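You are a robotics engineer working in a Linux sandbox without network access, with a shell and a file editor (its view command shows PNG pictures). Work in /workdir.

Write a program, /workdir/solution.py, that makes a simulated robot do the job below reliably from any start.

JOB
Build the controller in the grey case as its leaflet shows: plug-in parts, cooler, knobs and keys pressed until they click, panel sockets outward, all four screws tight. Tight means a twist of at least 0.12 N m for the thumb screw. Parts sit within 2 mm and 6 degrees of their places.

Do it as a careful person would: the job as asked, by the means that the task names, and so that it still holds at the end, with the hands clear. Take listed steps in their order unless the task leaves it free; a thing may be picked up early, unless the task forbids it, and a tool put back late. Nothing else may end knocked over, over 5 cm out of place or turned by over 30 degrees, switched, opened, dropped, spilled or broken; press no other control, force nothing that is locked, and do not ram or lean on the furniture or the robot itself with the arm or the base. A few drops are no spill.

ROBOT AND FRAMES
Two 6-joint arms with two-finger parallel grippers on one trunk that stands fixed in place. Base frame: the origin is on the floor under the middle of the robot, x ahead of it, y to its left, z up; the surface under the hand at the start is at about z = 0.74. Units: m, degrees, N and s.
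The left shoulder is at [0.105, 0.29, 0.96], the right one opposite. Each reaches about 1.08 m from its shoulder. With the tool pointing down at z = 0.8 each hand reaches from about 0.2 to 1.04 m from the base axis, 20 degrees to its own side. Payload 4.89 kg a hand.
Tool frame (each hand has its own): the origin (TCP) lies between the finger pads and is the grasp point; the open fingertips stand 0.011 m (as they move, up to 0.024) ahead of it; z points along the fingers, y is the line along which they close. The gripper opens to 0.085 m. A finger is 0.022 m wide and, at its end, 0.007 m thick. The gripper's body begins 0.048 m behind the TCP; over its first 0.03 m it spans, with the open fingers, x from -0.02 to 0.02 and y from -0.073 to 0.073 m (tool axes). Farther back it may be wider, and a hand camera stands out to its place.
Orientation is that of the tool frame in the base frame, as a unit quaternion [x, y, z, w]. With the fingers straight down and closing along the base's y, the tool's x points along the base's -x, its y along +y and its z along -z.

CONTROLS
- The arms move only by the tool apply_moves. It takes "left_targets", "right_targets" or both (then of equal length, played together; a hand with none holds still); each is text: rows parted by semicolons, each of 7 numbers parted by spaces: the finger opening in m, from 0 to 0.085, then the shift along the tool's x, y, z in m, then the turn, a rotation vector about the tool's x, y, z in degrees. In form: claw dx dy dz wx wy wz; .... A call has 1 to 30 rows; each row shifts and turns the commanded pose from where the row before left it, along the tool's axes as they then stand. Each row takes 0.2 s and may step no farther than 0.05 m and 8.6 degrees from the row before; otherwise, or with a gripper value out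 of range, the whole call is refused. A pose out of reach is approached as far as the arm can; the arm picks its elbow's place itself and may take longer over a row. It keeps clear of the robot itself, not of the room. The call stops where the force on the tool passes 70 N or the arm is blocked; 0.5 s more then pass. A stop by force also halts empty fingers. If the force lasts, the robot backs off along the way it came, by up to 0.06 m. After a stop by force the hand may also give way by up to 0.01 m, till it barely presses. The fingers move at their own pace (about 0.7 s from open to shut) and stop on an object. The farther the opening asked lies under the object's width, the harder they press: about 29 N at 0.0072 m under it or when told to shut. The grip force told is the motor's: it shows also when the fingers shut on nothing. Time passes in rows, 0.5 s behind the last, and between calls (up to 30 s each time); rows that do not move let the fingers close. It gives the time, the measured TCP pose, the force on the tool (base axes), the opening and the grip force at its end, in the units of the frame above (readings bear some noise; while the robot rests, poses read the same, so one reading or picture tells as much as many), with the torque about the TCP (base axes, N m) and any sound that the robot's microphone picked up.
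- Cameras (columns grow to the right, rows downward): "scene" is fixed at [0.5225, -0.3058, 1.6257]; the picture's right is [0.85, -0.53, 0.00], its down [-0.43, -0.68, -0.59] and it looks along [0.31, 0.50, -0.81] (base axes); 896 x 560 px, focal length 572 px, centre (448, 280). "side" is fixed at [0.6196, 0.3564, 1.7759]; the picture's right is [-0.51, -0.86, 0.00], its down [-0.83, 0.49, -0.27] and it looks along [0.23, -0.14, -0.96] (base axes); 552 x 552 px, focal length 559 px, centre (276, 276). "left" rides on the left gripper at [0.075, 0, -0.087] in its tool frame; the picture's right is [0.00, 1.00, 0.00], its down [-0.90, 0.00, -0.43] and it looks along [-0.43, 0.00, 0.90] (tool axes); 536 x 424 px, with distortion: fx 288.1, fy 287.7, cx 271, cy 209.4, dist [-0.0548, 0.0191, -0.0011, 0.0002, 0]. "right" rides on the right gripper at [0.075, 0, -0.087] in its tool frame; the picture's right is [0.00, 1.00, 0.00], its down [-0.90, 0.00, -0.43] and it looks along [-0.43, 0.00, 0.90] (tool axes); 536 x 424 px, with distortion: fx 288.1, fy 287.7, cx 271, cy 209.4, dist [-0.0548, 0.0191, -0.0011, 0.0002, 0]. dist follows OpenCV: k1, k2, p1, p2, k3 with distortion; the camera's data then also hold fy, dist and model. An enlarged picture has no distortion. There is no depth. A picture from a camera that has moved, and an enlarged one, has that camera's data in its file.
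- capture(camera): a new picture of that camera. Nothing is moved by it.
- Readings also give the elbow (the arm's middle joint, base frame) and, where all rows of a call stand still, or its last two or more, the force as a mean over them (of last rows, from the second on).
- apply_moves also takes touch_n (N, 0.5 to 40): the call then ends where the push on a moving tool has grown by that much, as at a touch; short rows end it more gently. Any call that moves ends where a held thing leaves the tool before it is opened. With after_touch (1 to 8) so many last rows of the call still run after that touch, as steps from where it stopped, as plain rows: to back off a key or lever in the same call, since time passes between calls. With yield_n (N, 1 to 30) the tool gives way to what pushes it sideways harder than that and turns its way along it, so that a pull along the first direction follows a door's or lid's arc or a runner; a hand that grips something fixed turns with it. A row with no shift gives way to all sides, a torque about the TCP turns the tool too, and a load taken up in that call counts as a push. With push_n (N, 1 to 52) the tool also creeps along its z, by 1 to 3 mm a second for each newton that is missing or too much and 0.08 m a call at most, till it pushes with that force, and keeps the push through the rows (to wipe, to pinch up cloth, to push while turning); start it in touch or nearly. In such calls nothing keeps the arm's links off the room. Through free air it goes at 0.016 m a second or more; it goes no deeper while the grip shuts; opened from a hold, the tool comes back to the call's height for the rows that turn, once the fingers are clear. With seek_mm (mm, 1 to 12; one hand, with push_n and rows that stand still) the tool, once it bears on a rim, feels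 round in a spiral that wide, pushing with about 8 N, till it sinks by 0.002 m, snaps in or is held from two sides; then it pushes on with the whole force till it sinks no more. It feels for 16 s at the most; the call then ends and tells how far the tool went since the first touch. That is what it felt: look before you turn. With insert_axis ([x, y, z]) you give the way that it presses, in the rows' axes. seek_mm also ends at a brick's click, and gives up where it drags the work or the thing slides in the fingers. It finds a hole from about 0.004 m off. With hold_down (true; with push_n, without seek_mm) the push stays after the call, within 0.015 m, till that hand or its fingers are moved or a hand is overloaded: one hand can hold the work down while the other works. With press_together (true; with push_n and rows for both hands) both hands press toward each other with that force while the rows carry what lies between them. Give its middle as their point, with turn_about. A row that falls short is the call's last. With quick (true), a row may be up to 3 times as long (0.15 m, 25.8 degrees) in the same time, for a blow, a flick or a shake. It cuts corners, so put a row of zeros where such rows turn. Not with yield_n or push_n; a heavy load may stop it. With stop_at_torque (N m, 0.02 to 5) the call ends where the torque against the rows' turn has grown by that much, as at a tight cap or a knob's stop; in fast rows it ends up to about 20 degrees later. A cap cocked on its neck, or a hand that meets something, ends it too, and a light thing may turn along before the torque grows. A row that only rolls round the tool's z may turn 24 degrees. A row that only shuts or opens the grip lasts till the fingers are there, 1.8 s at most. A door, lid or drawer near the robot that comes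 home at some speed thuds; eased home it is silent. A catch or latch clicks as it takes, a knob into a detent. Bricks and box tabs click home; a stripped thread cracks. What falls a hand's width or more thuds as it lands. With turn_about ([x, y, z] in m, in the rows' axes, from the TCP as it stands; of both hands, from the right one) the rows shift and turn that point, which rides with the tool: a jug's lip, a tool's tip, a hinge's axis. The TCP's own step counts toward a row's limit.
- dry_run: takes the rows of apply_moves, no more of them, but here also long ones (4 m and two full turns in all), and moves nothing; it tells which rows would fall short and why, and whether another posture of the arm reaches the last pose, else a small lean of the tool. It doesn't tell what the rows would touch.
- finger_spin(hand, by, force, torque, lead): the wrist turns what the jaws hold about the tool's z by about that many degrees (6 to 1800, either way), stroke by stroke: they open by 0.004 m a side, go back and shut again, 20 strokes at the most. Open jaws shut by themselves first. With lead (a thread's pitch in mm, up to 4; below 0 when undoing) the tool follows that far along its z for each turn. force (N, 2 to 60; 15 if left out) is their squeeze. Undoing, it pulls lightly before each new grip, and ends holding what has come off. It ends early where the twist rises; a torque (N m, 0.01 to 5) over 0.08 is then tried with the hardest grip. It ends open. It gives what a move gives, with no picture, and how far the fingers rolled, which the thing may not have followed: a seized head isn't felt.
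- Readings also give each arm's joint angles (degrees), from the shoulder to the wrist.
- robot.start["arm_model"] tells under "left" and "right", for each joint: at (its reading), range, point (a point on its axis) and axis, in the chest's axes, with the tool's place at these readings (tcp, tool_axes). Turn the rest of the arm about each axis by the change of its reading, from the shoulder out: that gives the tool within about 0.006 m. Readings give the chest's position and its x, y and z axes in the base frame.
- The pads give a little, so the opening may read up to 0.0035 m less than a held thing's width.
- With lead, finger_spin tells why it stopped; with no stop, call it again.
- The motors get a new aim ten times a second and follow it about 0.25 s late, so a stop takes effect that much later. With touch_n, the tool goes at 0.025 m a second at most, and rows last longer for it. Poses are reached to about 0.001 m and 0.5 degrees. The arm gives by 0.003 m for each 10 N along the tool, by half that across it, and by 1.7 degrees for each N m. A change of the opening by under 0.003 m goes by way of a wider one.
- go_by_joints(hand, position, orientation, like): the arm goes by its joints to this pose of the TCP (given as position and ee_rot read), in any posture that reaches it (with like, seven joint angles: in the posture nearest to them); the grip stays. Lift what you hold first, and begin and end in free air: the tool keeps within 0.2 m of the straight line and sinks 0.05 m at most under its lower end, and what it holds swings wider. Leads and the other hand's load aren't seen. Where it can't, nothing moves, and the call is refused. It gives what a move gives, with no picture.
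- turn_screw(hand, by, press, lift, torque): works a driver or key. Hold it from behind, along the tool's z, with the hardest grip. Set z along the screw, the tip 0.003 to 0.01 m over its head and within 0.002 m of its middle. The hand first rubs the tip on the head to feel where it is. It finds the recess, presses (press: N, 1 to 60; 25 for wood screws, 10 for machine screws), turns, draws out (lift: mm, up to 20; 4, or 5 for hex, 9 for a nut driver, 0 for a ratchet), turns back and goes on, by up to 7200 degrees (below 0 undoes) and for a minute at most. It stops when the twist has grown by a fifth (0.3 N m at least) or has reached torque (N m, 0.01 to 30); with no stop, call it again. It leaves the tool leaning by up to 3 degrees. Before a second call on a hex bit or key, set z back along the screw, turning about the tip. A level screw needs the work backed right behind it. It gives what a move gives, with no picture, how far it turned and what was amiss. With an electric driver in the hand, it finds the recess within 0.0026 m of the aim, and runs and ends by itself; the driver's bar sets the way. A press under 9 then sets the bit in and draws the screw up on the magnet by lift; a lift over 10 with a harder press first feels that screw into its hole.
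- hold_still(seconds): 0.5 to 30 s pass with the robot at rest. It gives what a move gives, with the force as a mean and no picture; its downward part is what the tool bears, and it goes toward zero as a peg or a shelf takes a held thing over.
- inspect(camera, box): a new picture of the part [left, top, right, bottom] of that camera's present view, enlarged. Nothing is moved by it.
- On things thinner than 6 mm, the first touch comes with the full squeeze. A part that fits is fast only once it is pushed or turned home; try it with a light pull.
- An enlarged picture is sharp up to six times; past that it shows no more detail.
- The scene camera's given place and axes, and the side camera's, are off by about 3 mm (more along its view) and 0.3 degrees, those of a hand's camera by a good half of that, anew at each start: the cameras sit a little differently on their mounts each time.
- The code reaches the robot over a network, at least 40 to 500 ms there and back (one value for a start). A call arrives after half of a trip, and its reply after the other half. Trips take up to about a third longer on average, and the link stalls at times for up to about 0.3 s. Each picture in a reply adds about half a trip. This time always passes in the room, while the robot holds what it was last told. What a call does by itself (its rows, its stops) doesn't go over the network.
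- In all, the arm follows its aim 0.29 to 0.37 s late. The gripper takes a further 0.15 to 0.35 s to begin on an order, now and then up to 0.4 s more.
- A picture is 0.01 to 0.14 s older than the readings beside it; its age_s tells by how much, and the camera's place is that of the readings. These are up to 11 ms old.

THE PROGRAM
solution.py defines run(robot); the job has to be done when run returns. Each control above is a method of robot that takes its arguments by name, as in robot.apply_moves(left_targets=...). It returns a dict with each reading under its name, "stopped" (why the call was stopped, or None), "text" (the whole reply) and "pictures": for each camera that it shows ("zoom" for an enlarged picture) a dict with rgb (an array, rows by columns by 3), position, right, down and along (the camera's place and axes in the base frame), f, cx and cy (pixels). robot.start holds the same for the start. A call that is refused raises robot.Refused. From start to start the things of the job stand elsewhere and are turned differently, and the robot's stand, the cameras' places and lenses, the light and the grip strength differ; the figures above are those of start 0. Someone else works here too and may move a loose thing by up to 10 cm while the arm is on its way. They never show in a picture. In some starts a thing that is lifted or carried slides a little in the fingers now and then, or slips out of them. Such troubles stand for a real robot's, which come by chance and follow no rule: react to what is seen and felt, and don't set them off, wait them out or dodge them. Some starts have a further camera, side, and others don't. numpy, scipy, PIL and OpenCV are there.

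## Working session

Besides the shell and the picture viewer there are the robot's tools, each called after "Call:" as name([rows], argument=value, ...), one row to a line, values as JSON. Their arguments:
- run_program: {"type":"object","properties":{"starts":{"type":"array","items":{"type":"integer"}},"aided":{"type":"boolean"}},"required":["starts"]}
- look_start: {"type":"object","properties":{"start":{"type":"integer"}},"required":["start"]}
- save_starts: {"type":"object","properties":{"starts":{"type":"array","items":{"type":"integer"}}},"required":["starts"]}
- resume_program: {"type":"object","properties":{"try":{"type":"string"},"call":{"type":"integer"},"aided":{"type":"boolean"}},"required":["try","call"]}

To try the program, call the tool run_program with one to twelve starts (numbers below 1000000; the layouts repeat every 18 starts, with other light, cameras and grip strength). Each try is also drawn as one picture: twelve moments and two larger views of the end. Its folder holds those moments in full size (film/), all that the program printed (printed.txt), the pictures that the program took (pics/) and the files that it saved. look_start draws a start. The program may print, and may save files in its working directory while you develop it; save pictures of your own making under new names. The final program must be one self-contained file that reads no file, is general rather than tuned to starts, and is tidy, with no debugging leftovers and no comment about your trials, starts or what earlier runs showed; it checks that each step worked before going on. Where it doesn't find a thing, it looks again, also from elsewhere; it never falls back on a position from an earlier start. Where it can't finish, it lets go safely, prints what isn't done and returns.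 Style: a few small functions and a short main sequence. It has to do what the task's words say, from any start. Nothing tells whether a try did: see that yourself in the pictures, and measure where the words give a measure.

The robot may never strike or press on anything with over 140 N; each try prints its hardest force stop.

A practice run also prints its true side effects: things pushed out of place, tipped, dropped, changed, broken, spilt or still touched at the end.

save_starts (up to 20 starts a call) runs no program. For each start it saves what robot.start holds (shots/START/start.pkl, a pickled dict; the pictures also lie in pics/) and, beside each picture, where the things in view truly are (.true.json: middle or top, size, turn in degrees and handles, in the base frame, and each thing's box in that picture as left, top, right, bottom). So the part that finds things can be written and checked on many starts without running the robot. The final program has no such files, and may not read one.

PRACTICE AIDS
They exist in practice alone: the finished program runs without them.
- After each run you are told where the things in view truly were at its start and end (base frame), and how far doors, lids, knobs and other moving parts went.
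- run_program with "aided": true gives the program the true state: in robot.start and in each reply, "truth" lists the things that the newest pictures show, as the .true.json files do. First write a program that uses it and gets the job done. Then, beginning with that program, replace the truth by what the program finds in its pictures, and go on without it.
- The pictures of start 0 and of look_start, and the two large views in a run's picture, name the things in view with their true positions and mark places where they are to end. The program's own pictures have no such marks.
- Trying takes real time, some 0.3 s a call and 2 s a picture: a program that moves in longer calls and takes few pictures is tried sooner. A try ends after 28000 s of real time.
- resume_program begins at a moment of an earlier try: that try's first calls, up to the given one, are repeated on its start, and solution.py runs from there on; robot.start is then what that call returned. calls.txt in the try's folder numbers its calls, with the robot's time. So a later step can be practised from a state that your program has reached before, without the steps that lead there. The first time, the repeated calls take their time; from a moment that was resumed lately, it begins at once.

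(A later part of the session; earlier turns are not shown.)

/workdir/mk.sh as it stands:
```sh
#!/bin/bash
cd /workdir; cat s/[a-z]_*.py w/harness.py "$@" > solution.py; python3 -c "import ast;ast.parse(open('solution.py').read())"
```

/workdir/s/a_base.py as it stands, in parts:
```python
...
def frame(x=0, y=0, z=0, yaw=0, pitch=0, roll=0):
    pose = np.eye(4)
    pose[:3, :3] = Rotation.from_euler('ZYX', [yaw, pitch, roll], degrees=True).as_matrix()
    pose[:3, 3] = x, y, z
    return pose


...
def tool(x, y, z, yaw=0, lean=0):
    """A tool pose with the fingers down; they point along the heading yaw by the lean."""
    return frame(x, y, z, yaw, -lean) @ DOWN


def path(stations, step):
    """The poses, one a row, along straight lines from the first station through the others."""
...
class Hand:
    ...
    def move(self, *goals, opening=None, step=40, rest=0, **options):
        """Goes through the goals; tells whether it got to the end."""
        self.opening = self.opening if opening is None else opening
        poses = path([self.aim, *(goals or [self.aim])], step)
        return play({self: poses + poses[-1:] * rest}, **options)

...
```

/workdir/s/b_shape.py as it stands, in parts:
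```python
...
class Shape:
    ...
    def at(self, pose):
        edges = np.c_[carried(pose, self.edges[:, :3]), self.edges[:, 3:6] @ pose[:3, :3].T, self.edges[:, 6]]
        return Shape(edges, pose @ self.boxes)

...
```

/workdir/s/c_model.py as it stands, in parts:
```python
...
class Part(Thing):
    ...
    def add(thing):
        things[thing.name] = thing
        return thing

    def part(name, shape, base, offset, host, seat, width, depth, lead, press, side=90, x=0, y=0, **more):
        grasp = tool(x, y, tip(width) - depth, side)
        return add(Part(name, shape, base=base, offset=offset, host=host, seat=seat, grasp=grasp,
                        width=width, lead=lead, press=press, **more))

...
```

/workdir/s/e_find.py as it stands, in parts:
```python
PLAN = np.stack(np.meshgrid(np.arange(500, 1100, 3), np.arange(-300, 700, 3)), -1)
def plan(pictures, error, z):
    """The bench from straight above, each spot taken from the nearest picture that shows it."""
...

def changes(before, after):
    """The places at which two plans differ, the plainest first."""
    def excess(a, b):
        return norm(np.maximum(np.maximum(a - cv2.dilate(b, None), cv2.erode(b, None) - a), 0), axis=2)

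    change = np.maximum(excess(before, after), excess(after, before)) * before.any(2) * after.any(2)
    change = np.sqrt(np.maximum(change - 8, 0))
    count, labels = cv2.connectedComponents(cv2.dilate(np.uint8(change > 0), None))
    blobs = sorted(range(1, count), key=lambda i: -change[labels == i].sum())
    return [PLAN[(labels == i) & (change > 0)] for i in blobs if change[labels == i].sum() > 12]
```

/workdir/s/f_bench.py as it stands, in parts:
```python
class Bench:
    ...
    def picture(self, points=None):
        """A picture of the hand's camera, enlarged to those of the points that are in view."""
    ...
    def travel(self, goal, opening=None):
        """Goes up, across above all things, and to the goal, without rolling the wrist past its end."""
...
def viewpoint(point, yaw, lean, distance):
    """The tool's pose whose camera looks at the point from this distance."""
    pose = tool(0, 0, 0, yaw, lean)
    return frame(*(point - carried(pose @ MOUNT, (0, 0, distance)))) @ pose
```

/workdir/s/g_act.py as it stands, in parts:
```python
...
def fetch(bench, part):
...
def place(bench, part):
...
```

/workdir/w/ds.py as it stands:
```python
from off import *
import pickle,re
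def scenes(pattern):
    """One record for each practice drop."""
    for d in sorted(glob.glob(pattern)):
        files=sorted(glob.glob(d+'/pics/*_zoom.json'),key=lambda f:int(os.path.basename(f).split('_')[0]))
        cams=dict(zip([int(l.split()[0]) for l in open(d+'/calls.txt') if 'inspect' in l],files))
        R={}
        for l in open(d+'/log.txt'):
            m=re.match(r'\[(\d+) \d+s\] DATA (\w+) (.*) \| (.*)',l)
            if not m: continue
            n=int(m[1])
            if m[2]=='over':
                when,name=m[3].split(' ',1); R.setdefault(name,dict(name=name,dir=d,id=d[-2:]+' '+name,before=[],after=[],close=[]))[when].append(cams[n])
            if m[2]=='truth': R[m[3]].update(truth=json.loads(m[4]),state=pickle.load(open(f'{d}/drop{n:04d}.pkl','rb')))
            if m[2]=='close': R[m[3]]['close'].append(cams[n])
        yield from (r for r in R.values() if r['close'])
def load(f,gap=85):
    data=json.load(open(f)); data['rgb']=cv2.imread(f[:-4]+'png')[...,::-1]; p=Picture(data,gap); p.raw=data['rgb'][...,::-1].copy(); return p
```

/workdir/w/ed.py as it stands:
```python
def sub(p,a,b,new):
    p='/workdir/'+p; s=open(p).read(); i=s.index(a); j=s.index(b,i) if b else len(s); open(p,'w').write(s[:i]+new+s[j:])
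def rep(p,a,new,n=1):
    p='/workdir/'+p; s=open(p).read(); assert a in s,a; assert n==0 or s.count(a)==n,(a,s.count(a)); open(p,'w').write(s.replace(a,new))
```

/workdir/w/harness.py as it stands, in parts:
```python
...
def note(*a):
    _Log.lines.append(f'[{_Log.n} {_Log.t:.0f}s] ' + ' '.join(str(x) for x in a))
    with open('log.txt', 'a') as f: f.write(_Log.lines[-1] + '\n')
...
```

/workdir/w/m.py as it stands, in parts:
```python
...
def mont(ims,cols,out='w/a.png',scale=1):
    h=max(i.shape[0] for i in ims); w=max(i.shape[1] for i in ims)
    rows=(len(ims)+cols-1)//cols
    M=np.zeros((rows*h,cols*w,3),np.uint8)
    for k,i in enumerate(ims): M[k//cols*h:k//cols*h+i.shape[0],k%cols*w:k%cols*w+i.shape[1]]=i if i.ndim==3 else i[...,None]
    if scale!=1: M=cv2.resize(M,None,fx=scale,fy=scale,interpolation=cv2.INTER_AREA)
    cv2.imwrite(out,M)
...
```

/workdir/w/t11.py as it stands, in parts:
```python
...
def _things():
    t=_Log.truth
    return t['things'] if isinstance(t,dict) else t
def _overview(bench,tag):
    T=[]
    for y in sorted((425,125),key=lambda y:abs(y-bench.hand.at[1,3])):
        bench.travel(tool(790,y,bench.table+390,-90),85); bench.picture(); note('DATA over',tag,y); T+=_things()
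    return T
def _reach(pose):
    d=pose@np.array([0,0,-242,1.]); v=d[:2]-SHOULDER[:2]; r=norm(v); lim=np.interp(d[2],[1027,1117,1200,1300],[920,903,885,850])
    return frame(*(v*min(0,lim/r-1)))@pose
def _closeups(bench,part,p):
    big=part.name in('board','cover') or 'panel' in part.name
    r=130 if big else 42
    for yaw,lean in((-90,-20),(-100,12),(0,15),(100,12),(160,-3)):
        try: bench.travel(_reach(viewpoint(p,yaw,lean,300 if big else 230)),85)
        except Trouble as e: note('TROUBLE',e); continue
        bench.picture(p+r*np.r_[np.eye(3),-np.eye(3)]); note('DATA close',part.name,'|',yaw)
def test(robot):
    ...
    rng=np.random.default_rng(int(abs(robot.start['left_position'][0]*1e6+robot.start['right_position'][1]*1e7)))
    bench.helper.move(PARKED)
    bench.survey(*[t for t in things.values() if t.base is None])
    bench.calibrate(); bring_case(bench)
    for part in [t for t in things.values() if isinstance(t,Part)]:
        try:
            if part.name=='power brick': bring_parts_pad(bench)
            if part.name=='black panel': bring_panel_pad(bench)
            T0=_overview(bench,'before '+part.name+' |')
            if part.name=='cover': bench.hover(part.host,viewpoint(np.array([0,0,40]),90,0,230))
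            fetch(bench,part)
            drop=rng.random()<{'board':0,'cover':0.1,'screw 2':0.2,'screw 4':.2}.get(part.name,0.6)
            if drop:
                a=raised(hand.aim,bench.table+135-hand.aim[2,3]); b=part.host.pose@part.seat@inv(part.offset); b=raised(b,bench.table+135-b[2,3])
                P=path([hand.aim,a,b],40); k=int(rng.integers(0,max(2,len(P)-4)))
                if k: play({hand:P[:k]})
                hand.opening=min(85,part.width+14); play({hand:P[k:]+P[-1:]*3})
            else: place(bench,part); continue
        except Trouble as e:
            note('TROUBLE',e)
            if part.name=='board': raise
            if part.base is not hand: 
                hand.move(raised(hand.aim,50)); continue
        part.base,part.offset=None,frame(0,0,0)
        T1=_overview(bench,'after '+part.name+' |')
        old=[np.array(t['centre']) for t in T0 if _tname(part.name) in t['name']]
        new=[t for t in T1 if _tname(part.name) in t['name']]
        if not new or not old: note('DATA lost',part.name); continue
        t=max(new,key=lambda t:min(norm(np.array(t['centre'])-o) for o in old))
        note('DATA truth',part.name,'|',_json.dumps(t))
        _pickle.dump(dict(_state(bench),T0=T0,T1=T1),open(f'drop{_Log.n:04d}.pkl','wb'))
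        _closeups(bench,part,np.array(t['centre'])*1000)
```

View /workdir/w/a.png

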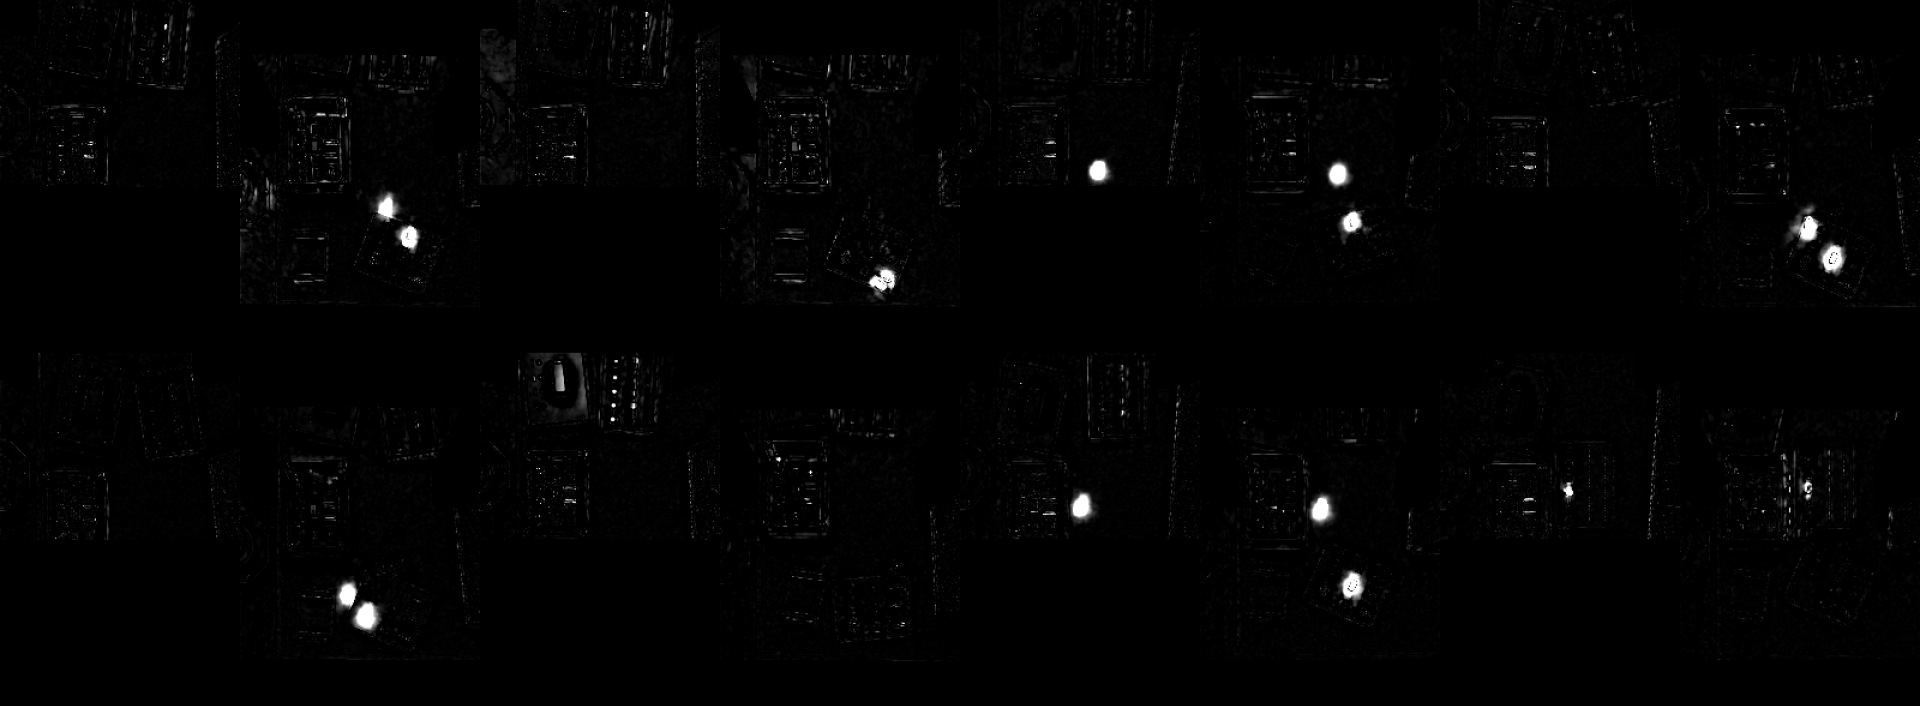

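```bash
cd /workdir && python3 - <<'E'
import sys; sys.path.insert(0,'w')
from ed import *
sub('s/e_find.py','def changes(','', '''def change(before, after, error, z):
    """A plan of how much each spot differs between two pictures from the same place."""
    def excess(a, b):
        return norm(np.maximum(np.maximum(a - cv2.dilate(b, None), cv2.erode(b, None) - a), 0), axis=2)

    a, b = (plan([picture], error, z) for picture in (before, after))
    seen = cv2.erode(np.uint8(a.any(2) & b.any(2)), np.ones((9, 9))) > 0
    a, b = (cv2.GaussianBlur(image * 130 / np.median(image[seen]), (0, 0), 1) for image in (a, b))
    return np.sqrt(np.clip(np.maximum(excess(a, b), excess(b, a)) - 6, 0, 60)) * seen


def hot_spots(heat, radius):
    """The middles of the patches of about this radius, the hottest first."""
    heat = cv2.GaussianBlur(heat, (0, 0), radius / 7)
    while heat.max() > 0.25:
        spot = PLAN[np.unravel_index(heat.argmax(), heat.shape)]
        yield spot
        heat[norm(PLAN - spot, axis=2) < radius + 12] = 0
''')
sub('w/t11.py','def _overview(','def _closeups(','''def _overview(bench,tag):
    T=[];P={}
    for y in sorted((425,125),key=lambda y:abs(y-bench.hand.at[1,3])):
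        bench.travel(tool(790,y,bench.table+390,-90),85); bench.hand.move(rest=1); P[y]=bench.picture(); note('DATA over',tag,y); T+=_things()
    return T,P
''')
rep('w/t11.py',"_reach(viewpoint(p,yaw,lean,300 if big else 230))","viewpoint(p,yaw,lean,300 if big else 230)")
rep('w/t11.py',"T0=_over","T0,P0=_over")
rep('w/t11.py',"T1=_over","T1,P1=_over")
rep('w/t11.py',"            fetch(bench,part)\n","            home=part.pose; fetch(bench,part)\n")
rep('w/t11.py',"{'board':0,'cover':0.1,'screw 2':0.2,'screw 4':.2}.get(part.name,0.6)","{'board':0.2,'cover':0.3,'screw 2':0.9,'screw 4':.9,'battery':.35,'fan':.8,'cooler':.8}.get(part.name,0.65) or part.host.name in gone")
rep('w/t11.py',"    rng=np","    gone=set(); rng=np")
rep('w/t11.py',"k=int(rng.integers(0,max(2,len(P)-4)))","k=int(rng.integers(1,max(3,len(P)-3)))")
rep('w/t11.py',"part.base,part.offset=None,frame(0,0,0)","gone.add(part.name); part.base,part.offset=(part.host,part.seat) if part.name in('board','cover') else (None,frame(0,0,0))")
rep('w/t11.py',"            if part.name=='board': raise\n","")
sub('w/t11.py',"        if not new or not old","        note('DATA truth'","""        t=max(new,key=lambda t:min(norm(np.array(t['centre'])-o) for o in old)) if new and old else None
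        if t is None or ('screw' in part.name and min(norm(np.array(t['centre'])-o) for o in old)<.004):
            spots=[s for s in itertools.islice(hot_spots(sum(change(P0[y],P1[y],bench.error,bench.table+13) for y in P0),12),3) if norm(s-home[:2,3])>15]
            if not spots: note('DATA lost',part.name); continue
            t=dict(centre=[spots[0][0]/1e3,spots[0][1]/1e3,.765],guess=True)
""")
rep('w/t11.py',"        _closeups(bench,part,","        if t['centre'][2]>.73: _closeups(bench,part,")
E
./mk.sh w/t11.py; cat > w/v4.py <<'E'
from ds import *
for r in scenes(sys.argv[1]):
    B,A=[sorted([load(f) for f in r[k]],key=lambda p:p.tool[1,3]) for k in('before','after')]
    if any(abs(p.tool[2,3]-1130)>10 for p in A+B): continue
    e=r['state']['error']; H=np.maximum(*[change(b,a,e,753) for b,a in zip(B,A)])
    t=np.array(r['truth']['centre'])*1e3; R=96 if 'panel' in r['name'] else 20
    print(r['id'],t,[int(norm(c-t[:2])) for c in hot_spots(H,R)])
E
python3 w/v4.py 'w/keep/020/*'
```

```text
36 battery [865. 337. 755.] [2, 98, 29, 74, 33, 73, 31, 35, 33, 130, 254, 285, 111, 453, 275, 258, 193, 109, 287, 365, 207]
36 power brick [881. 436. 763.] [5, 50, 30, 82, 35, 36, 50, 301, 655, 42, 654, 681, 66, 360, 78, 652, 270, 691, 657, 314, 39, 656, 564]
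36 blue card [898. 527. 757.] [5, 29, 28, 31, 38, 752, 796, 547, 359, 36, 748, 756, 590, 674, 255, 401, 763, 52, 443]
37 battery [911. 310. 755.] [5, 104, 26, 36, 77, 87, 136, 37, 31, 110, 32, 207, 238, 122, 287, 221]
38 battery [843. 251. 747.] [1, 125, 31, 32, 148, 32, 152, 102, 35, 34, 127, 118, 142, 269, 247, 493]
38 red card [842. 279. 748.] [3, 158, 177, 30, 144, 34, 34, 189, 31, 131, 136, 353, 30, 161, 250, 272, 230]
39 battery [895. 346. 747.] [2, 84, 53, 32, 29, 65, 115, 32, 35, 82, 97, 310, 204, 222, 219, 299, 110]
39 power brick [816. 386. 765.] [10, 100, 118, 24, 28, 89, 134, 85, 65, 122, 41, 50, 35, 626, 391, 174, 301, 618, 290, 48, 608, 202]
39 red card [850. 351. 748.] [157, 2, 125, 218, 31, 189, 55, 146, 147, 173, 34, 179, 269, 34, 273, 31, 31, 571, 570, 577, 576]
39 cooler [768. 425. 751.] [70, 1, 61, 102, 31, 92, 36, 74, 33, 34, 34, 295, 35, 644, 347, 645, 645]
41 battery [942. 352. 747.] [4, 80, 323, 51, 520, 29, 75, 585, 589, 568, 602, 112, 573, 550, 30, 599, 571, 35, 91, 105, 571, 452, 35, 557, 417, 383, 449, 407, 398, 614, 483, 596, 273, 482, 643, 621]
41 relay [892. 503. 761.] [641, 486, 756, 672, 554, 767, 723, 582, 725, 734, 353, 521, 728, 557, 589, 725, 730]
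44 relay [790. 357. 748.] [1, 168, 186, 203, 32, 31, 31, 152, 305, 34, 186, 34, 175, 511, 176, 281, 454, 554, 198, 291, 309, 385, 523, 143, 228]
47 power brick [803. 208. 750.] [3, 202, 29, 226, 35, 235, 31, 180, 214, 34, 195, 36, 169, 447, 261, 37, 427, 355, 184, 424, 459, 259]
47 blue panel [774. 194. 761.] [101, 16, 179, 119, 92, 124, 422, 210, 102, 175]
47 screw 3 [821. 237. 754.] [75, 171, 113, 106, 75, 42, 204, 175, 80, 138]
47 red key [930. 295. 747.] [4, 90, 514, 29, 543, 585, 555, 515, 532, 570, 524, 512, 175, 225, 291, 604, 32, 224, 70, 238, 78, 36]
51 battery [796. 210. 747.] [3, 226, 30, 35, 245, 33, 256, 31, 32, 209, 196, 432, 361, 152, 117, 309, 100, 279, 307]
51 power brick [876. 441. 765.] [15, 18, 46, 699, 31, 689, 29, 47, 336, 223]
51 red card [706. 450. 744.] [4, 226, 208, 194, 34, 31, 242, 244, 259, 669, 690, 36, 669, 29, 303, 37, 532, 672, 620, 525, 180, 670, 515]
51 blue panel [755. 165. 787.] [12, 114, 120, 96, 142, 169, 117, 106, 211, 220, 490, 234, 219, 265, 199]
51 green key [775. 254. 797.] [165, 26, 8, 483, 162, 490, 124, 476, 197, 231, 125, 135, 143, 56, 94, 224, 486, 175, 225]
```

Call:
run_program(starts=[36,37,38,39,41,44,47,51,40,42], aided=true)

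```text
start 36: the program ran to its end; ended at 997 s after 623 calls; force stops 0; side effects: none; picture: runs/021_start36/film.png
truly, at the start (base frame, m): controller case middle [0.807, 0.179, 0.764], turned -112.0 degrees; main board middle [0.671, 0.461, 0.78], turned -91.0 degrees; case fan middle [0.971, 0.426, 0.763], turned -70.0 degrees; input panel middle [0.905, -0.078, 0.764], turned -87.0 degrees; output panel middle [0.948, -0.076, 0.764], turned -87.0 degrees; controller cover middle [0.704, -0.098, 0.764], turned -79.0 degrees; plug-in relay middle [0.887, 0.498, 0.761], turned 20.0 degrees; power brick middle [0.903, 0.453, 0.759], turned -70.0 degrees; radio card middle [0.937, 0.516, 0.761], turned -70.0 degrees; input card middle [0.954, 0.471, 0.761], turned 110.0 degrees; backup battery middle [0.92, 0.408, 0.762], turned -70.0 degrees; processor cooler middle [0.836, 0.468, 0.764], turned -70.0 degrees; key cap middle [0.854, 0.419, 0.759], turned -70.0 degrees; key cap middle [0.867, 0.384, 0.759], turned -70.0 degrees; thumb screw middle [0.851, 0.006, 0.754], turned -87.0 degrees; thumb screw middle [0.853, -0.028, 0.754], turned -87.0 degrees
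truly, at the end (base frame, m): controller case middle [0.693, 0.196, 0.764], turned -91.0 degrees; main board middle [0.693, 0.196, 0.777], turned -91.0 degrees; case fan middle [0.825, 0.277, 0.745], turned -173.0 degrees; input panel middle [0.86, 0.157, 0.757], turned -84.0 degrees; output panel middle [0.968, 0.16, 0.747], turned -112.0 degrees; controller cover middle [0.692, 0.196, 0.798], turned -91.0 degrees; plug-in relay middle [0.69, 0.252, 0.768], turned -91.0 degrees; power brick middle [0.813, 0.43, 0.765], turned 167.0 degrees; radio card middle [0.935, 0.484, 0.759], turned 93.0 degrees; input card middle [0.928, 0.466, 0.757], turned 112.0 degrees; backup battery middle [0.781, 0.398, 0.754], turned -67.0 degrees; processor cooler middle [0.814, 0.468, 0.764], turned -69.0 degrees; key cap middle [0.791, 0.448, 0.759], turned 160.0 degrees; key cap middle [0.85, 0.375, 0.759], turned -67.0 degrees; thumb screw middle [0.821, 0.239, 0.754], turned -90.0 degrees; thumb screw middle [0.821, 0.206, 0.754], turned -94.0 degrees

start 37: the program ran to its end; ended at 1348 s after 722 calls; force stops 0; side effects: none; picture: runs/021_start37/film.png
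truly, at the start (base frame, m): controller case middle [0.808, 0.203, 0.764], turned -74.0 degrees; main board middle [0.701, 0.454, 0.78], turned -101.0 degrees; case fan middle [0.973, 0.428, 0.763], turned -70.0 degrees; input panel middle [0.889, -0.043, 0.764], turned -91.0 degrees; output panel middle [0.933, -0.043, 0.764], turned -91.0 degrees; controller cover middle [0.687, -0.07, 0.764], turned -79.0 degrees; plug-in relay middle [0.889, 0.5, 0.761], turned 20.0 degrees; power brick middle [0.906, 0.455, 0.759], turned -70.0 degrees; radio card middle [0.94, 0.518, 0.761], turned -70.0 degrees; input card middle [0.956, 0.473, 0.761], turned 110.0 degrees; backup battery middle [0.922, 0.41, 0.762], turned -70.0 degrees; processor cooler middle [0.838, 0.47, 0.764], turned -70.0 degrees; key cap middle [0.856, 0.422, 0.759], turned -70.0 degrees; key cap middle [0.869, 0.386, 0.759], turned -70.0 degrees; thumb screw middle [0.841, 0.045, 0.754], turned -91.0 degrees; thumb screw middle [0.841, 0.011, 0.754], turned -91.0 degrees
truly, at the end (base frame, m): controller case middle [0.693, 0.203, 0.764], turned -90.0 degrees; main board middle [0.693, 0.203, 0.777], turned -90.0 degrees; case fan middle [0.693, 0.112, 0.766], turned -90.0 degrees; input panel middle [0.766, 0.148, 0.766], turned -78.0 degrees; output panel middle [0.921, 0.155, 0.757], turned -81.0 degrees; controller cover middle [0.693, 0.203, 0.798], turned -90.0 degrees; plug-in relay middle [0.782, 0.384, 0.754], turned -33.0 degrees; power brick middle [0.719, 0.444, 0.754], turned 16.0 degrees; radio card middle [0.726, 0.219, 0.77], turned -91.0 degrees; input card middle [0.89, 0.426, 0.757], turned 99.0 degrees; backup battery middle [0.726, 0.149, 0.77], turned -90.0 degrees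; processor cooler middle [0.769, 0.337, 0.751], turned -69.0 degrees; key cap middle [0.722, 0.313, 0.747], turned -83.0 degrees; key cap middle [0.754, 0.286, 0.798], turned -78.0 degrees; thumb screw middle [0.795, 0.333, 0.748], turned -168.0 degrees; thumb screw middle [0.783, 0.144, 0.751], turned 137.0 degrees

start 38: the program ran to its end; ended at 1191 s after 674 calls; force stops 0; side effects: none; picture: runs/021_start38/film.png
truly, at the start (base frame, m): controller case middle [0.861, 0.184, 0.764], turned -97.0 degrees; main board middle [0.677, 0.459, 0.78], turned -66.0 degrees; case fan middle [0.928, 0.363, 0.763], turned -105.0 degrees; input panel middle [0.916, -0.084, 0.764], turned -88.0 degrees; output panel middle [0.959, -0.082, 0.764], turned -88.0 degrees; controller cover middle [0.723, -0.086, 0.764], turned -85.0 degrees; plug-in relay middle [0.9, 0.469, 0.761], turned -15.0 degrees; power brick middle [0.888, 0.423, 0.759], turned -105.0 degrees; radio card middle [0.952, 0.456, 0.761], turned -105.0 degrees; input card middle [0.94, 0.409, 0.761], turned 75.0 degrees; backup battery middle [0.876, 0.376, 0.762], turned -105.0 degrees; processor cooler middle [0.842, 0.474, 0.764], turned -105.0 degrees; key cap middle [0.828, 0.424, 0.759], turned -105.0 degrees; key cap middle [0.819, 0.387, 0.759], turned -105.0 degrees; thumb screw middle [0.864, 0.001, 0.754], turned -88.0 degrees; thumb screw middle [0.865, -0.033, 0.754], turned -88.0 degrees
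truly, at the end (base frame, m): controller case middle [0.69, 0.19, 0.764], turned -91.0 degrees; main board middle [0.691, 0.189, 0.777], turned -91.0 degrees; case fan middle [0.689, 0.099, 0.766], turned -91.0 degrees; input panel middle [0.768, 0.162, 0.757], turned -85.0 degrees; output panel middle [0.849, 0.167, 0.757], turned -89.0 degrees; controller cover middle [0.69, 0.189, 0.798], turned -91.0 degrees; plug-in relay middle [0.687, 0.245, 0.769], turned -91.0 degrees; power brick middle [0.723, 0.245, 0.766], turned -91.0 degrees; radio card middle [0.837, 0.305, 0.744], turned -97.0 degrees; input card middle [0.722, 0.173, 0.769], turned 89.0 degrees; backup battery middle [0.722, 0.135, 0.77], turned -91.0 degrees; processor cooler middle [0.837, 0.467, 0.764], turned -102.0 degrees; key cap middle [0.728, 0.37, 0.746], turned 90.0 degrees; key cap middle [0.654, 0.173, 0.8], turned -91.0 degrees; thumb screw middle [0.751, 0.281, 0.793], turned -76.0 degrees; thumb screw middle [0.784, 0.176, 0.756], turned -70.0 degrees

start 39: the program ran to its end; ended at 1186 s after 720 calls; force stops 0; side effects: none; picture: runs/021_start39/film.png
truly, at the start (base frame, m): controller case middle [0.824, 0.205, 0.764], turned -89.0 degrees; main board middle [0.683, 0.474, 0.78], turned -86.0 degrees; case fan middle [0.956, 0.444, 0.763], turned -67.0 degrees; input panel middle [0.93, -0.032, 0.764], turned -99.0 degrees; output panel middle [0.973, -0.039, 0.764], turned -99.0 degrees; controller cover middle [0.722, -0.057, 0.764], turned -78.0 degrees; plug-in relay middle [0.869, 0.511, 0.761], turned 23.0 degrees; power brick middle [0.887, 0.467, 0.759], turned -67.0 degrees; radio card middle [0.918, 0.532, 0.761], turned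 -67.0 degrees; input card middle [0.937, 0.488, 0.761], turned 113.0 degrees; backup battery middle [0.906, 0.423, 0.762], turned -67.0 degrees; processor cooler middle [0.819, 0.479, 0.764], turned -67.0 degrees; key cap middle [0.84, 0.431, 0.759], turned -67.0 degrees; key cap middle [0.854, 0.396, 0.759], turned -67.0 degrees; thumb screw middle [0.895, 0.061, 0.754], turned -99.0 degrees; thumb screw middle [0.89, 0.028, 0.754], turned -99.0 degrees
truly, at the end (base frame, m): controller case middle [0.692, 0.22, 0.764], turned -91.0 degrees; main board middle [0.692, 0.22, 0.778], turned -91.0 degrees; case fan middle [0.826, 0.289, 0.745], turned -62.0 degrees; input panel middle [0.785, 0.156, 0.749], turned -91.0 degrees; output panel middle [0.861, 0.172, 0.757], turned -84.0 degrees; controller cover middle [0.692, 0.219, 0.8], turned -90.0 degrees; plug-in relay middle [0.648, 0.356, 0.748], turned 80.0 degrees; power brick middle [0.764, 0.352, 0.75], turned -6.0 degrees; radio card middle [0.81, 0.341, 0.744], turned -51.0 degrees; input card middle [0.723, 0.203, 0.768], turned 90.0 degrees; backup battery middle [0.921, 0.37, 0.747], turned -42.0 degrees; processor cooler middle [0.697, 0.252, 0.768], turned 150.0 degrees; key cap middle [0.835, 0.432, 0.759], turned -66.0 degrees; key cap middle [0.737, -0.059, 0.75], turned -91.0 degrees; thumb screw middle [0.822, 0.236, 0.754], turned -91.0 degrees; thumb screw middle [0.822, 0.202, 0.754], turned -91.0 degrees

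start 41: the program ran to its end; ended at 1522 s after 681 calls; force stops 0; side effects: wj ctrl relay on the floor; picture: runs/021_start41/film.png
truly, at the start (base frame, m): controller case middle [0.892, 0.187, 0.764], turned -105.0 degrees; main board middle [0.707, 0.425, 0.78], turned -81.0 degrees; case fan middle [0.941, 0.401, 0.763], turned -96.0 degrees; input panel middle [0.883, -0.095, 0.764], turned -87.0 degrees; output panel middle [0.927, -0.093, 0.764], turned -87.0 degrees; controller cover middle [0.688, -0.105, 0.764], turned -96.0 degrees; plug-in relay middle [0.897, 0.502, 0.761], turned -6.0 degrees; power brick middle [0.892, 0.454, 0.759], turned -96.0 degrees; radio card middle [0.951, 0.496, 0.761], turned -96.0 degrees; input card middle [0.946, 0.448, 0.761], turned 84.0 degrees; backup battery middle [0.888, 0.406, 0.762], turned -96.0 degrees; processor cooler middle [0.839, 0.498, 0.764], turned -96.0 degrees; key cap middle [0.833, 0.446, 0.759], turned -96.0 degrees; key cap middle [0.829, 0.408, 0.759], turned -96.0 degrees; thumb screw middle [0.829, -0.011, 0.754], turned -87.0 degrees; thumb screw middle [0.831, -0.045, 0.754], turned -87.0 degrees
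truly, at the end (base frame, m): controller case middle [0.692, 0.172, 0.764], turned -90.0 degrees; main board middle [0.692, 0.173, 0.777], turned -90.0 degrees; case fan middle [0.908, 0.31, 0.76], turned -72.0 degrees; input panel middle [0.747, 0.158, 0.776], turned -119.0 degrees; output panel middle [0.947, 0.15, 0.746], turned -90.0 degrees; controller cover middle [0.692, 0.173, 0.799], turned -90.0 degrees; plug-in relay middle [0.667, 0.064, 0.01], turned -120.0 degrees; power brick middle [0.723, 0.229, 0.766], turned -90.0 degrees; radio card middle [0.889, 0.393, 0.757], turned -127.0 degrees; input card middle [0.874, 0.318, 0.744], turned 116.0 degrees; backup battery middle [0.837, 0.442, 0.76], turned 88.0 degrees; processor cooler middle [0.772, 0.343, 0.751], turned -95.0 degrees; key cap middle [0.79, 0.445, 0.759], turned -92.0 degrees; key cap middle [0.824, 0.408, 0.759], turned -95.0 degrees; thumb screw middle [0.751, 0.265, 0.793], turned 1.0 degrees; thumb screw middle [0.782, 0.131, 0.751], turned -127.0 degrees

start 44: the program ran to its end; ended at 1200 s after 755 calls; force stops 0; side effects: none; picture: runs/021_start44/film.png
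truly, at the start (base frame, m): controller case middle [0.839, 0.214, 0.764], turned -82.0 degrees; main board middle [0.664, 0.397, 0.78], turned -92.0 degrees; case fan middle [0.939, 0.389, 0.763], turned -115.0 degrees; input panel middle [0.903, -0.093, 0.764], turned -92.0 degrees; output panel middle [0.946, -0.095, 0.764], turned -92.0 degrees; controller cover middle [0.71, -0.108, 0.764], turned -96.0 degrees; plug-in relay middle [0.93, 0.498, 0.761], turned -25.0 degrees; power brick middle [0.91, 0.455, 0.759], turned -115.0 degrees; radio card middle [0.979, 0.476, 0.761], turned -115.0 degrees; input card middle [0.959, 0.432, 0.761], turned 65.0 degrees; backup battery middle [0.89, 0.411, 0.762], turned -115.0 degrees; processor cooler middle [0.873, 0.513, 0.764], turned -115.0 degrees; key cap middle [0.852, 0.466, 0.759], turned -115.0 degrees; key cap middle [0.836, 0.432, 0.759], turned -115.0 degrees; thumb screw middle [0.857, -0.004, 0.754], turned -92.0 degrees; thumb screw middle [0.856, -0.038, 0.754], turned -92.0 degrees
truly, at the end (base frame, m): controller case middle [0.693, 0.156, 0.764], turned -90.0 degrees; main board middle [0.669, 0.348, 0.78], turned -91.0 degrees; case fan middle [0.746, 0.156, 0.751], turned -15.0 degrees; input panel middle [0.621, 0.155, 0.767], turned -90.0 degrees; output panel middle [0.905, 0.149, 0.757], turned -89.0 degrees; controller cover middle [0.707, -0.061, 0.763], turned -95.0 degrees; plug-in relay middle [0.781, 0.262, 0.748], turned -91.0 degrees; power brick middle [0.797, 0.327, 0.752], turned -95.0 degrees; radio card middle [0.959, 0.301, 0.744], turned -127.0 degrees; input card middle [0.912, 0.268, 0.744], turned 90.0 degrees; backup battery middle [0.828, 0.376, 0.747], turned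 154.0 degrees; processor cooler middle [0.697, 0.215, 0.757], turned -81.0 degrees; key cap middle [0.744, 0.336, 0.747], turned -94.0 degrees; key cap middle [0.749, 0.388, 0.746], turned 123.0 degrees; thumb screw middle [0.744, 0.208, 0.754], turned -34.0 degrees; thumb screw middle [0.632, 0.163, 0.754], turned 144.0 degrees

start 47: the program ran to its end; ended at 1466 s after 669 calls; force stops 0; side effects: none; picture: runs/021_start47/film.png
truly, at the start (base frame, m): controller case middle [0.879, 0.149, 0.764], turned -90.0 degrees; main board middle [0.668, 0.423, 0.78], turned -82.0 degrees; case fan middle [0.959, 0.383, 0.763], turned -66.0 degrees; input panel middle [0.902, -0.076, 0.764], turned -91.0 degrees; output panel middle [0.945, -0.076, 0.764], turned -91.0 degrees; controller cover middle [0.678, -0.042, 0.764], turned -79.0 degrees; plug-in relay middle [0.871, 0.449, 0.761], turned 24.0 degrees; power brick middle [0.89, 0.405, 0.759], turned -66.0 degrees; radio card middle [0.92, 0.471, 0.761], turned -66.0 degrees; input card middle [0.939, 0.427, 0.761], turned 114.0 degrees; backup battery middle [0.909, 0.361, 0.762], turned -66.0 degrees; processor cooler middle [0.821, 0.416, 0.764], turned -66.0 degrees; key cap middle [0.842, 0.369, 0.759], turned -66.0 degrees; key cap middle [0.858, 0.334, 0.759], turned -66.0 degrees; thumb screw middle [0.854, 0.012, 0.754], turned -91.0 degrees; thumb screw middle [0.853, -0.022, 0.754], turned -91.0 degrees
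truly, at the end (base frame, m): controller case middle [0.693, 0.203, 0.764], turned -90.0 degrees; main board middle [0.693, 0.202, 0.777], turned -90.0 degrees; case fan middle [0.693, 0.112, 0.766], turned -90.0 degrees; input panel middle [0.62, 0.203, 0.767], turned -90.0 degrees; output panel middle [0.765, 0.203, 0.767], turned -90.0 degrees; controller cover middle [0.693, 0.202, 0.798], turned -90.0 degrees; plug-in relay middle [0.689, 0.258, 0.769], turned -90.0 degrees; power brick middle [0.813, 0.346, 0.765], turned -71.0 degrees; radio card middle [0.861, 0.358, 0.757], turned -97.0 degrees; input card middle [0.724, 0.186, 0.768], turned 90.0 degrees; backup battery middle [0.725, 0.148, 0.769], turned -90.0 degrees; processor cooler middle [0.813, 0.413, 0.764], turned -71.0 degrees; key cap middle [0.776, 0.319, 0.746], turned -76.0 degrees; key cap middle [0.849, 0.331, 0.759], turned -66.0 degrees; thumb screw middle [0.753, 0.295, 0.793], turned -121.0 degrees; thumb screw middle [0.697, 0.142, 0.8], turned -68.0 degrees

start 51: the program ran to its end; ended at 1155 s after 677 calls; force stops 0; side effects: none; picture: runs/021_start51/film.png
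truly, at the start (base frame, m): controller case middle [0.817, 0.199, 0.764], turned -96.0 degrees; main board middle [0.644, 0.376, 0.78], turned -88.0 degrees; case fan middle [0.969, 0.428, 0.763], turned -66.0 degrees; input panel middle [0.917, -0.081, 0.764], turned -75.0 degrees; output panel middle [0.959, -0.069, 0.764], turned -75.0 degrees; controller cover middle [0.699, -0.046, 0.764], turned -97.0 degrees; plug-in relay middle [0.88, 0.493, 0.761], turned 24.0 degrees; power brick middle [0.9, 0.449, 0.759], turned -66.0 degrees; radio card middle [0.93, 0.515, 0.761], turned -66.0 degrees; input card middle [0.949, 0.471, 0.761], turned 114.0 degrees; backup battery middle [0.92, 0.405, 0.762], turned -66.0 degrees; processor cooler middle [0.832, 0.46, 0.764], turned -66.0 degrees; key cap middle [0.853, 0.412, 0.759], turned -66.0 degrees; key cap middle [0.869, 0.378, 0.759], turned -66.0 degrees; thumb screw middle [0.847, -0.009, 0.754], turned -75.0 degrees; thumb screw middle [0.856, -0.042, 0.754], turned -75.0 degrees
truly, at the end (base frame, m): controller case middle [0.694, 0.175, 0.764], turned -90.0 degrees; main board middle [0.658, 0.359, 0.779], turned -89.0 degrees; case fan middle [0.787, 0.276, 0.745], turned -97.0 degrees; input panel middle [0.87, 0.149, 0.764], turned -91.0 degrees; output panel middle [0.882, 0.156, 0.773], turned -91.0 degrees; controller cover middle [0.691, 0.177, 0.798], turned -91.0 degrees; plug-in relay middle [0.726, 0.292, 0.754], turned -54.0 degrees; power brick middle [0.879, 0.444, 0.765], turned -65.0 degrees; radio card middle [0.857, 0.325, 0.744], turned 30.0 degrees; input card middle [0.804, 0.31, 0.744], turned 94.0 degrees; backup battery middle [0.855, 0.398, 0.76], turned 7.0 degrees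; processor cooler middle [0.713, 0.241, 0.757], turned -85.0 degrees; key cap middle [0.821, 0.403, 0.759], turned -69.0 degrees; key cap middle [0.852, 0.374, 0.759], turned -64.0 degrees; thumb screw middle [0.724, 0.434, 0.748], turned -43.0 degrees; thumb screw middle [0.78, 0.109, 0.748], turned 166.0 degrees

start 40: the program ran to its end; ended at 1205 s after 744 calls; force stops 0; side effects: none; picture: runs/021_start40/film.png
truly, at the start (base frame, m): controller case middle [0.816, 0.204, 0.764], turned -95.0 degrees; main board middle [0.67, 0.447, 0.78], turned -78.0 degrees; case fan middle [0.964, 0.394, 0.763], turned -103.0 degrees; input panel middle [0.925, -0.04, 0.764], turned -79.0 degrees; output panel middle [0.968, -0.031, 0.764], turned -79.0 degrees; controller cover middle [0.704, -0.088, 0.764], turned -75.0 degrees; plug-in relay middle [0.933, 0.5, 0.761], turned -13.0 degrees; power brick middle [0.923, 0.453, 0.759], turned -103.0 degrees; radio card middle [0.986, 0.488, 0.761], turned -103.0 degrees; input card middle [0.975, 0.441, 0.761], turned 77.0 degrees; backup battery middle [0.912, 0.406, 0.762], turned -103.0 degrees; processor cooler middle [0.875, 0.503, 0.764], turned -103.0 degrees; key cap middle [0.863, 0.452, 0.759], turned -103.0 degrees; key cap middle [0.854, 0.415, 0.759], turned -103.0 degrees; thumb screw middle [0.86, 0.036, 0.754], turned -79.0 degrees; thumb screw middle [0.867, 0.003, 0.754], turned -79.0 degrees
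truly, at the end (base frame, m): controller case middle [0.693, 0.193, 0.764], turned -90.0 degrees; main board middle [0.659, 0.405, 0.78], turned -81.0 degrees; case fan middle [0.896, 0.349, 0.745], turned -103.0 degrees; input panel middle [0.62, 0.193, 0.767], turned -90.0 degrees; output panel middle [0.95, 0.149, 0.746], turned -92.0 degrees; controller cover middle [0.692, 0.194, 0.798], turned -90.0 degrees; plug-in relay middle [0.93, 0.475, 0.761], turned 13.0 degrees; power brick middle [0.827, 0.297, 0.75], turned 99.0 degrees; radio card middle [0.925, 0.417, 0.757], turned -66.0 degrees; input card middle [0.872, 0.41, 0.757], turned -79.0 degrees; backup battery middle [0.822, 0.419, 0.76], turned -30.0 degrees; processor cooler middle [0.743, 0.329, 0.751], turned 149.0 degrees; key cap middle [0.655, 0.21, 0.798], turned -90.0 degrees; key cap middle [0.793, 0.44, 0.759], turned -93.0 degrees; thumb screw middle [0.71, 0.371, 0.748], turned -33.0 degrees; thumb screw middle [0.771, 0.162, 0.748], turned 114.0 degrees

start 42: the program ran to its end; ended at 1566 s after 695 calls; force stops 0; side effects: wj ctrl relay on the floor; picture: runs/021_start42/film.png
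truly, at the start (base frame, m): controller case middle [0.897, 0.179, 0.764], turned -65.0 degrees; main board middle [0.664, 0.396, 0.78], turned -83.0 degrees; case fan middle [0.941, 0.431, 0.763], turned -72.0 degrees; input panel middle [0.943, -0.089, 0.764], turned -97.0 degrees; output panel middle [0.987, -0.094, 0.764], turned -97.0 degrees; controller cover middle [0.754, -0.094, 0.764], turned -87.0 degrees; plug-in relay middle [0.859, 0.505, 0.761], turned 18.0 degrees; power brick middle [0.875, 0.46, 0.759], turned -72.0 degrees; radio card middle [0.911, 0.522, 0.761], turned -72.0 degrees; input card middle [0.926, 0.477, 0.761], turned 108.0 degrees; backup battery middle [0.89, 0.414, 0.762], turned -72.0 degrees; processor cooler middle [0.808, 0.477, 0.764], turned -72.0 degrees; key cap middle [0.824, 0.428, 0.759], turned -72.0 degrees; key cap middle [0.836, 0.392, 0.759], turned -72.0 degrees; thumb screw middle [0.905, 0.003, 0.754], turned -97.0 degrees; thumb screw middle [0.901, -0.03, 0.754], turned -97.0 degrees
truly, at the end (base frame, m): controller case middle [0.692, 0.163, 0.764], turned -89.0 degrees; main board middle [0.692, 0.163, 0.777], turned -89.0 degrees; case fan middle [0.953, 0.389, 0.752], turned 109.0 degrees; input panel middle [0.619, 0.162, 0.767], turned -89.0 degrees; output panel middle [0.764, 0.164, 0.767], turned -89.0 degrees; controller cover middle [0.692, 0.164, 0.798], turned -89.0 degrees; plug-in relay middle [0.501, 1.054, 0.008], turned -96.0 degrees; power brick middle [0.83, 0.272, 0.75], turned -1.0 degrees; radio card middle [0.723, 0.179, 0.768], turned -89.0 degrees; input card middle [0.823, 0.332, 0.744], turned 107.0 degrees; backup battery middle [0.725, 0.109, 0.769], turned -89.0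 degrees; processor cooler middle [0.664, 0.307, 0.751], turned 1.0 degrees; key cap middle [0.824, 0.429, 0.759], turned -71.0 degrees; key cap middle [0.817, 0.413, 0.76], turned -83.0 degrees; thumb screw middle [0.775, 0.226, 0.751], turned -118.0 degrees; thumb screw middle [0.841, 0.192, 0.761], turned -177.0 degrees
```

```bash
cd /workdir; mkdir -p w/keep/021; for s in 36 37 38 39 40 41 42 44 47 51; do cp -r runs/021_start$s w/keep/021/$s; echo "--- $s"; grep -h 'TROUBLE\|== fetch relay\|DATA lost\|real \|out of reach\|stopped in row.*\(force\|left the\)' runs/021_start$s/log.txt | grep -v 'touch_n\|seek_mm' | sed -E 's/ +/ /g; s/; the commanded.*//' | cut -c1-170; done; for s in 41 42; do n=$(grep '== fetch relay' runs/021_start$s/log.txt | sed -E 's/\[([0-9]+) .*/\1/'); W=200 w/lg 021_start$s $((n+8)) $((n+22)) | grep -v '\] e \['; done
```

```text
--- 36
[147 247s] == fetch relay
[309 502s] TROUBLE the fingers met something over the cooler
[442 719s] TROUBLE the fingers met something over the screw 1
[459 742s] TROUBLE the fingers met something over the screw 2
[544 881s] TROUBLE the fingers met something over the left knob
[599 967s] TROUBLE the fingers met something over the red key
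[622 996s] TROUBLE the fingers met something over the green key
[623 997s] real 1267
--- 37
[144 252s] == fetch relay
[646 1224s] TROUBLE the fingers met something over the right knob
[722 1347s] real 1682
--- 38
[135 217s] == fetch relay
[567 1041s] TROUBLE the fingers met something over the left knob
[674 1191s] real 1816
--- 39
[144 238s] == fetch relay
[461 745s] TROUBLE the panel pad is not where it was seen
[492 801s] TROUBLE the panel pad is not where it was seen
[523 856s] TROUBLE the panel pad is not where it was seen
[554 912s] TROUBLE the panel pad is not where it was seen
[668 1095s] TROUBLE the case is not to be seen
[720 1186s] real 1474
--- 40
[151 266s] == fetch relay
[696 1135s] TROUBLE the fingers met something over the red key
[744 1204s] real 1512
--- 41
[151 286s] == fetch relay
[667 1499s] TROUBLE the fingers met something over the red key
[680 1521s] TROUBLE the fingers met something over the green key
[681 1522s] real 2119
--- 42
[126 247s] == fetch relay
[640 1466s] . apply_ 11 [718.5 37.5 886.8] f [-0.1 -0.3 0.5] g 84.9/0 left hand out of reach, approached as far as the arm can: row 9 (row 9: joint 6 at its end (1 is at 
[640 1466s] TROUBLE the arm was stopped on its way
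[694 1565s] TROUBLE the fingers met something over the green key
[695 1566s] real 2016
--- 44
[150 252s] == fetch relay
[755 1200s] real 1550
--- 47
[139 293s] == fetch relay
[635 1398s] TROUBLE the fingers met something over the red key
[669 1466s] real 1920
--- 51
[150 267s] == fetch relay
[388 675s] TROUBLE the fingers met something over the blue panel
[663 1133s] TROUBLE the fingers met something over the red key
[676 1154s] TROUBLE the fingers met something over the green key
[677 1155s] real 1443
[159 301s] . 1 [891.1 502.5 805.6] f [0. -0.3 0.9] g 28.9/0
[160 302s] . 1 [892.5 502.2 806.5] f [-0.7 0.3 0.1] g 28.9/0
[161 304s] . 1 {'touch_n': 5} [891.8 503.4 785.5] f [0.4 0.5 0. ] g 28.9/0
[162 306s] . 1 [891.9 503.2 785.4] f [0.5 -0.9 0.3] g 20.5/26
[162 306s] grasp [-0.75 0.05 -0.48 0.08 -0.08 -0.04]
[163 306s] fit in_hand [1.19 -0.18 0. -0. 0. -0. ] 0.83 
[164 308s] . 3 [891.3 503.1 799.7] f [-0.3 0. -0.1] g 20.5/25
[165 309s] . 1 [891.3 502.2 837.8] f [0.2 0. -0.6] g 20.5/26
[166 313s] . 15 [691.1 228.4 874.7] f [0.6 0.1 0.2] g 35.1/0 heard: thud, thud
[167 317s] . 15 [789.4 124.8 1128.3] f [0.3 -0.1 0.7] g 85.0/0
[168 319s] . 2 [789.3 124.8 1128.4] f [0.4 0.4 0.2] g 85.0/0
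[169 319s] DATA over after relay | 125
[170 322s] . 11 [790. 424.9 1129.2] f [-0.4 0.1 -0.1] g 85.0/0
[171 324s] . 2 [790. 424.7 1129.2] f [0.4 -0.3 0.3] g 85.0/0
[172 324s] DATA over after relay | 425
[172 324s] DATA truth relay | {"name": "plug-in relay", "centre": [0.667, 0.064, 0.01], "size": [0.021, 0.016, 0.029], "yaw": -120.0, "tilt": 90, "foot_top_z": [0.0, 0.021]}
[173 326s] . 2 [790. 424.7 1129.2] f [-0.5 0.4 0.4] g 85.0/0
[134 262s] . 1 {'touch_n': 5} [858.2 505.6 786.3] f [0. -0.2 -0.4] g 28.1/0
[135 263s] . 1 [858.3 505.7 786.6] f [0.2 0.5 0.2] g 20.7/31
[135 263s] grasp [-0.15 -0.07 -1.13 -0.07 -0.09 0.03]
[136 263s] fit in_hand [0.58 0.35 0. 0. 0. 0. ] 0.70 
[137 265s] . 3 [857.4 506.2 801.8] f [0.4 0.2 -1.6] g 20.7/31
[138 267s] . 2 [857.3 508.1 876.8] f [0. -0.1 -0.7] g 20.7/31
[139 271s] . 17 [686.7 216.9 876.5] f [-0.3 0.4 -0.2] g 34.8/0 heard: thud, thud
[140 276s] . 15 [789. 124.2 1129.4] f [-0.4 -0.2 -0.6] g 85.5/0
[141 277s] . 2 [789. 124.2 1129.4] f [0.4 0.1 -0.9] g 85.5/0
[142 277s] DATA over after relay | 125
[143 281s] . 11 [790. 424.9 1131. ] f [0.4 0.7 -0.7] g 85.5/0
[144 282s] . 2 [790. 424.7 1131. ] f [1.1 0.5 -0.7] g 85.5/0
[145 282s] DATA over after relay | 425
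[145 282s] DATA truth relay | {"name": "plug-in relay", "centre": [0.501, 1.054, 0.008], "size": [0.021, 0.016, 0.029], "yaw": -96.0, "tilt": 90, "foot_top_z": [0.0, 0.016]}
[146 284s] . 2 [790. 424.7 1131. ] f [-1. -1. 0.2] g 85.5/0
[147 285s] . 2 [790. 424.7 1131. ] f [0.7 -0.2 0. ] g 85.5/0
[148 285s] DATA over before red card | 425
```

```bash
cd /workdir && cat > w/v2.py <<'E'
from ds import *
ims=[]
for r in scenes('w/keep/021/*'):
    if any(k in r['name'] for k in sys.argv[1].split(',')):
        im=cv2.imread(r['close'][int(sys.argv[2])][:-4]+'png')
        c=float(sys.argv[3]); h,w=im.shape[:2]; im=im[int(h*c):int(h*(1-c)),int(w*c):int(w*(1-c))]; im=cv2.resize(im,(240,190),interpolation=cv2.INTER_AREA)
        cv2.putText(im,r['id']+(' ?' if 'guess' in r['truth'] else ''),(4,14),0,.5,(0,255,255),1); ims.append(im)
print(len(ims)); mont(ims,8,'w/a.png')
E
python3 w/v2.py screw,knob,key 2 .15
```

```text
49
```

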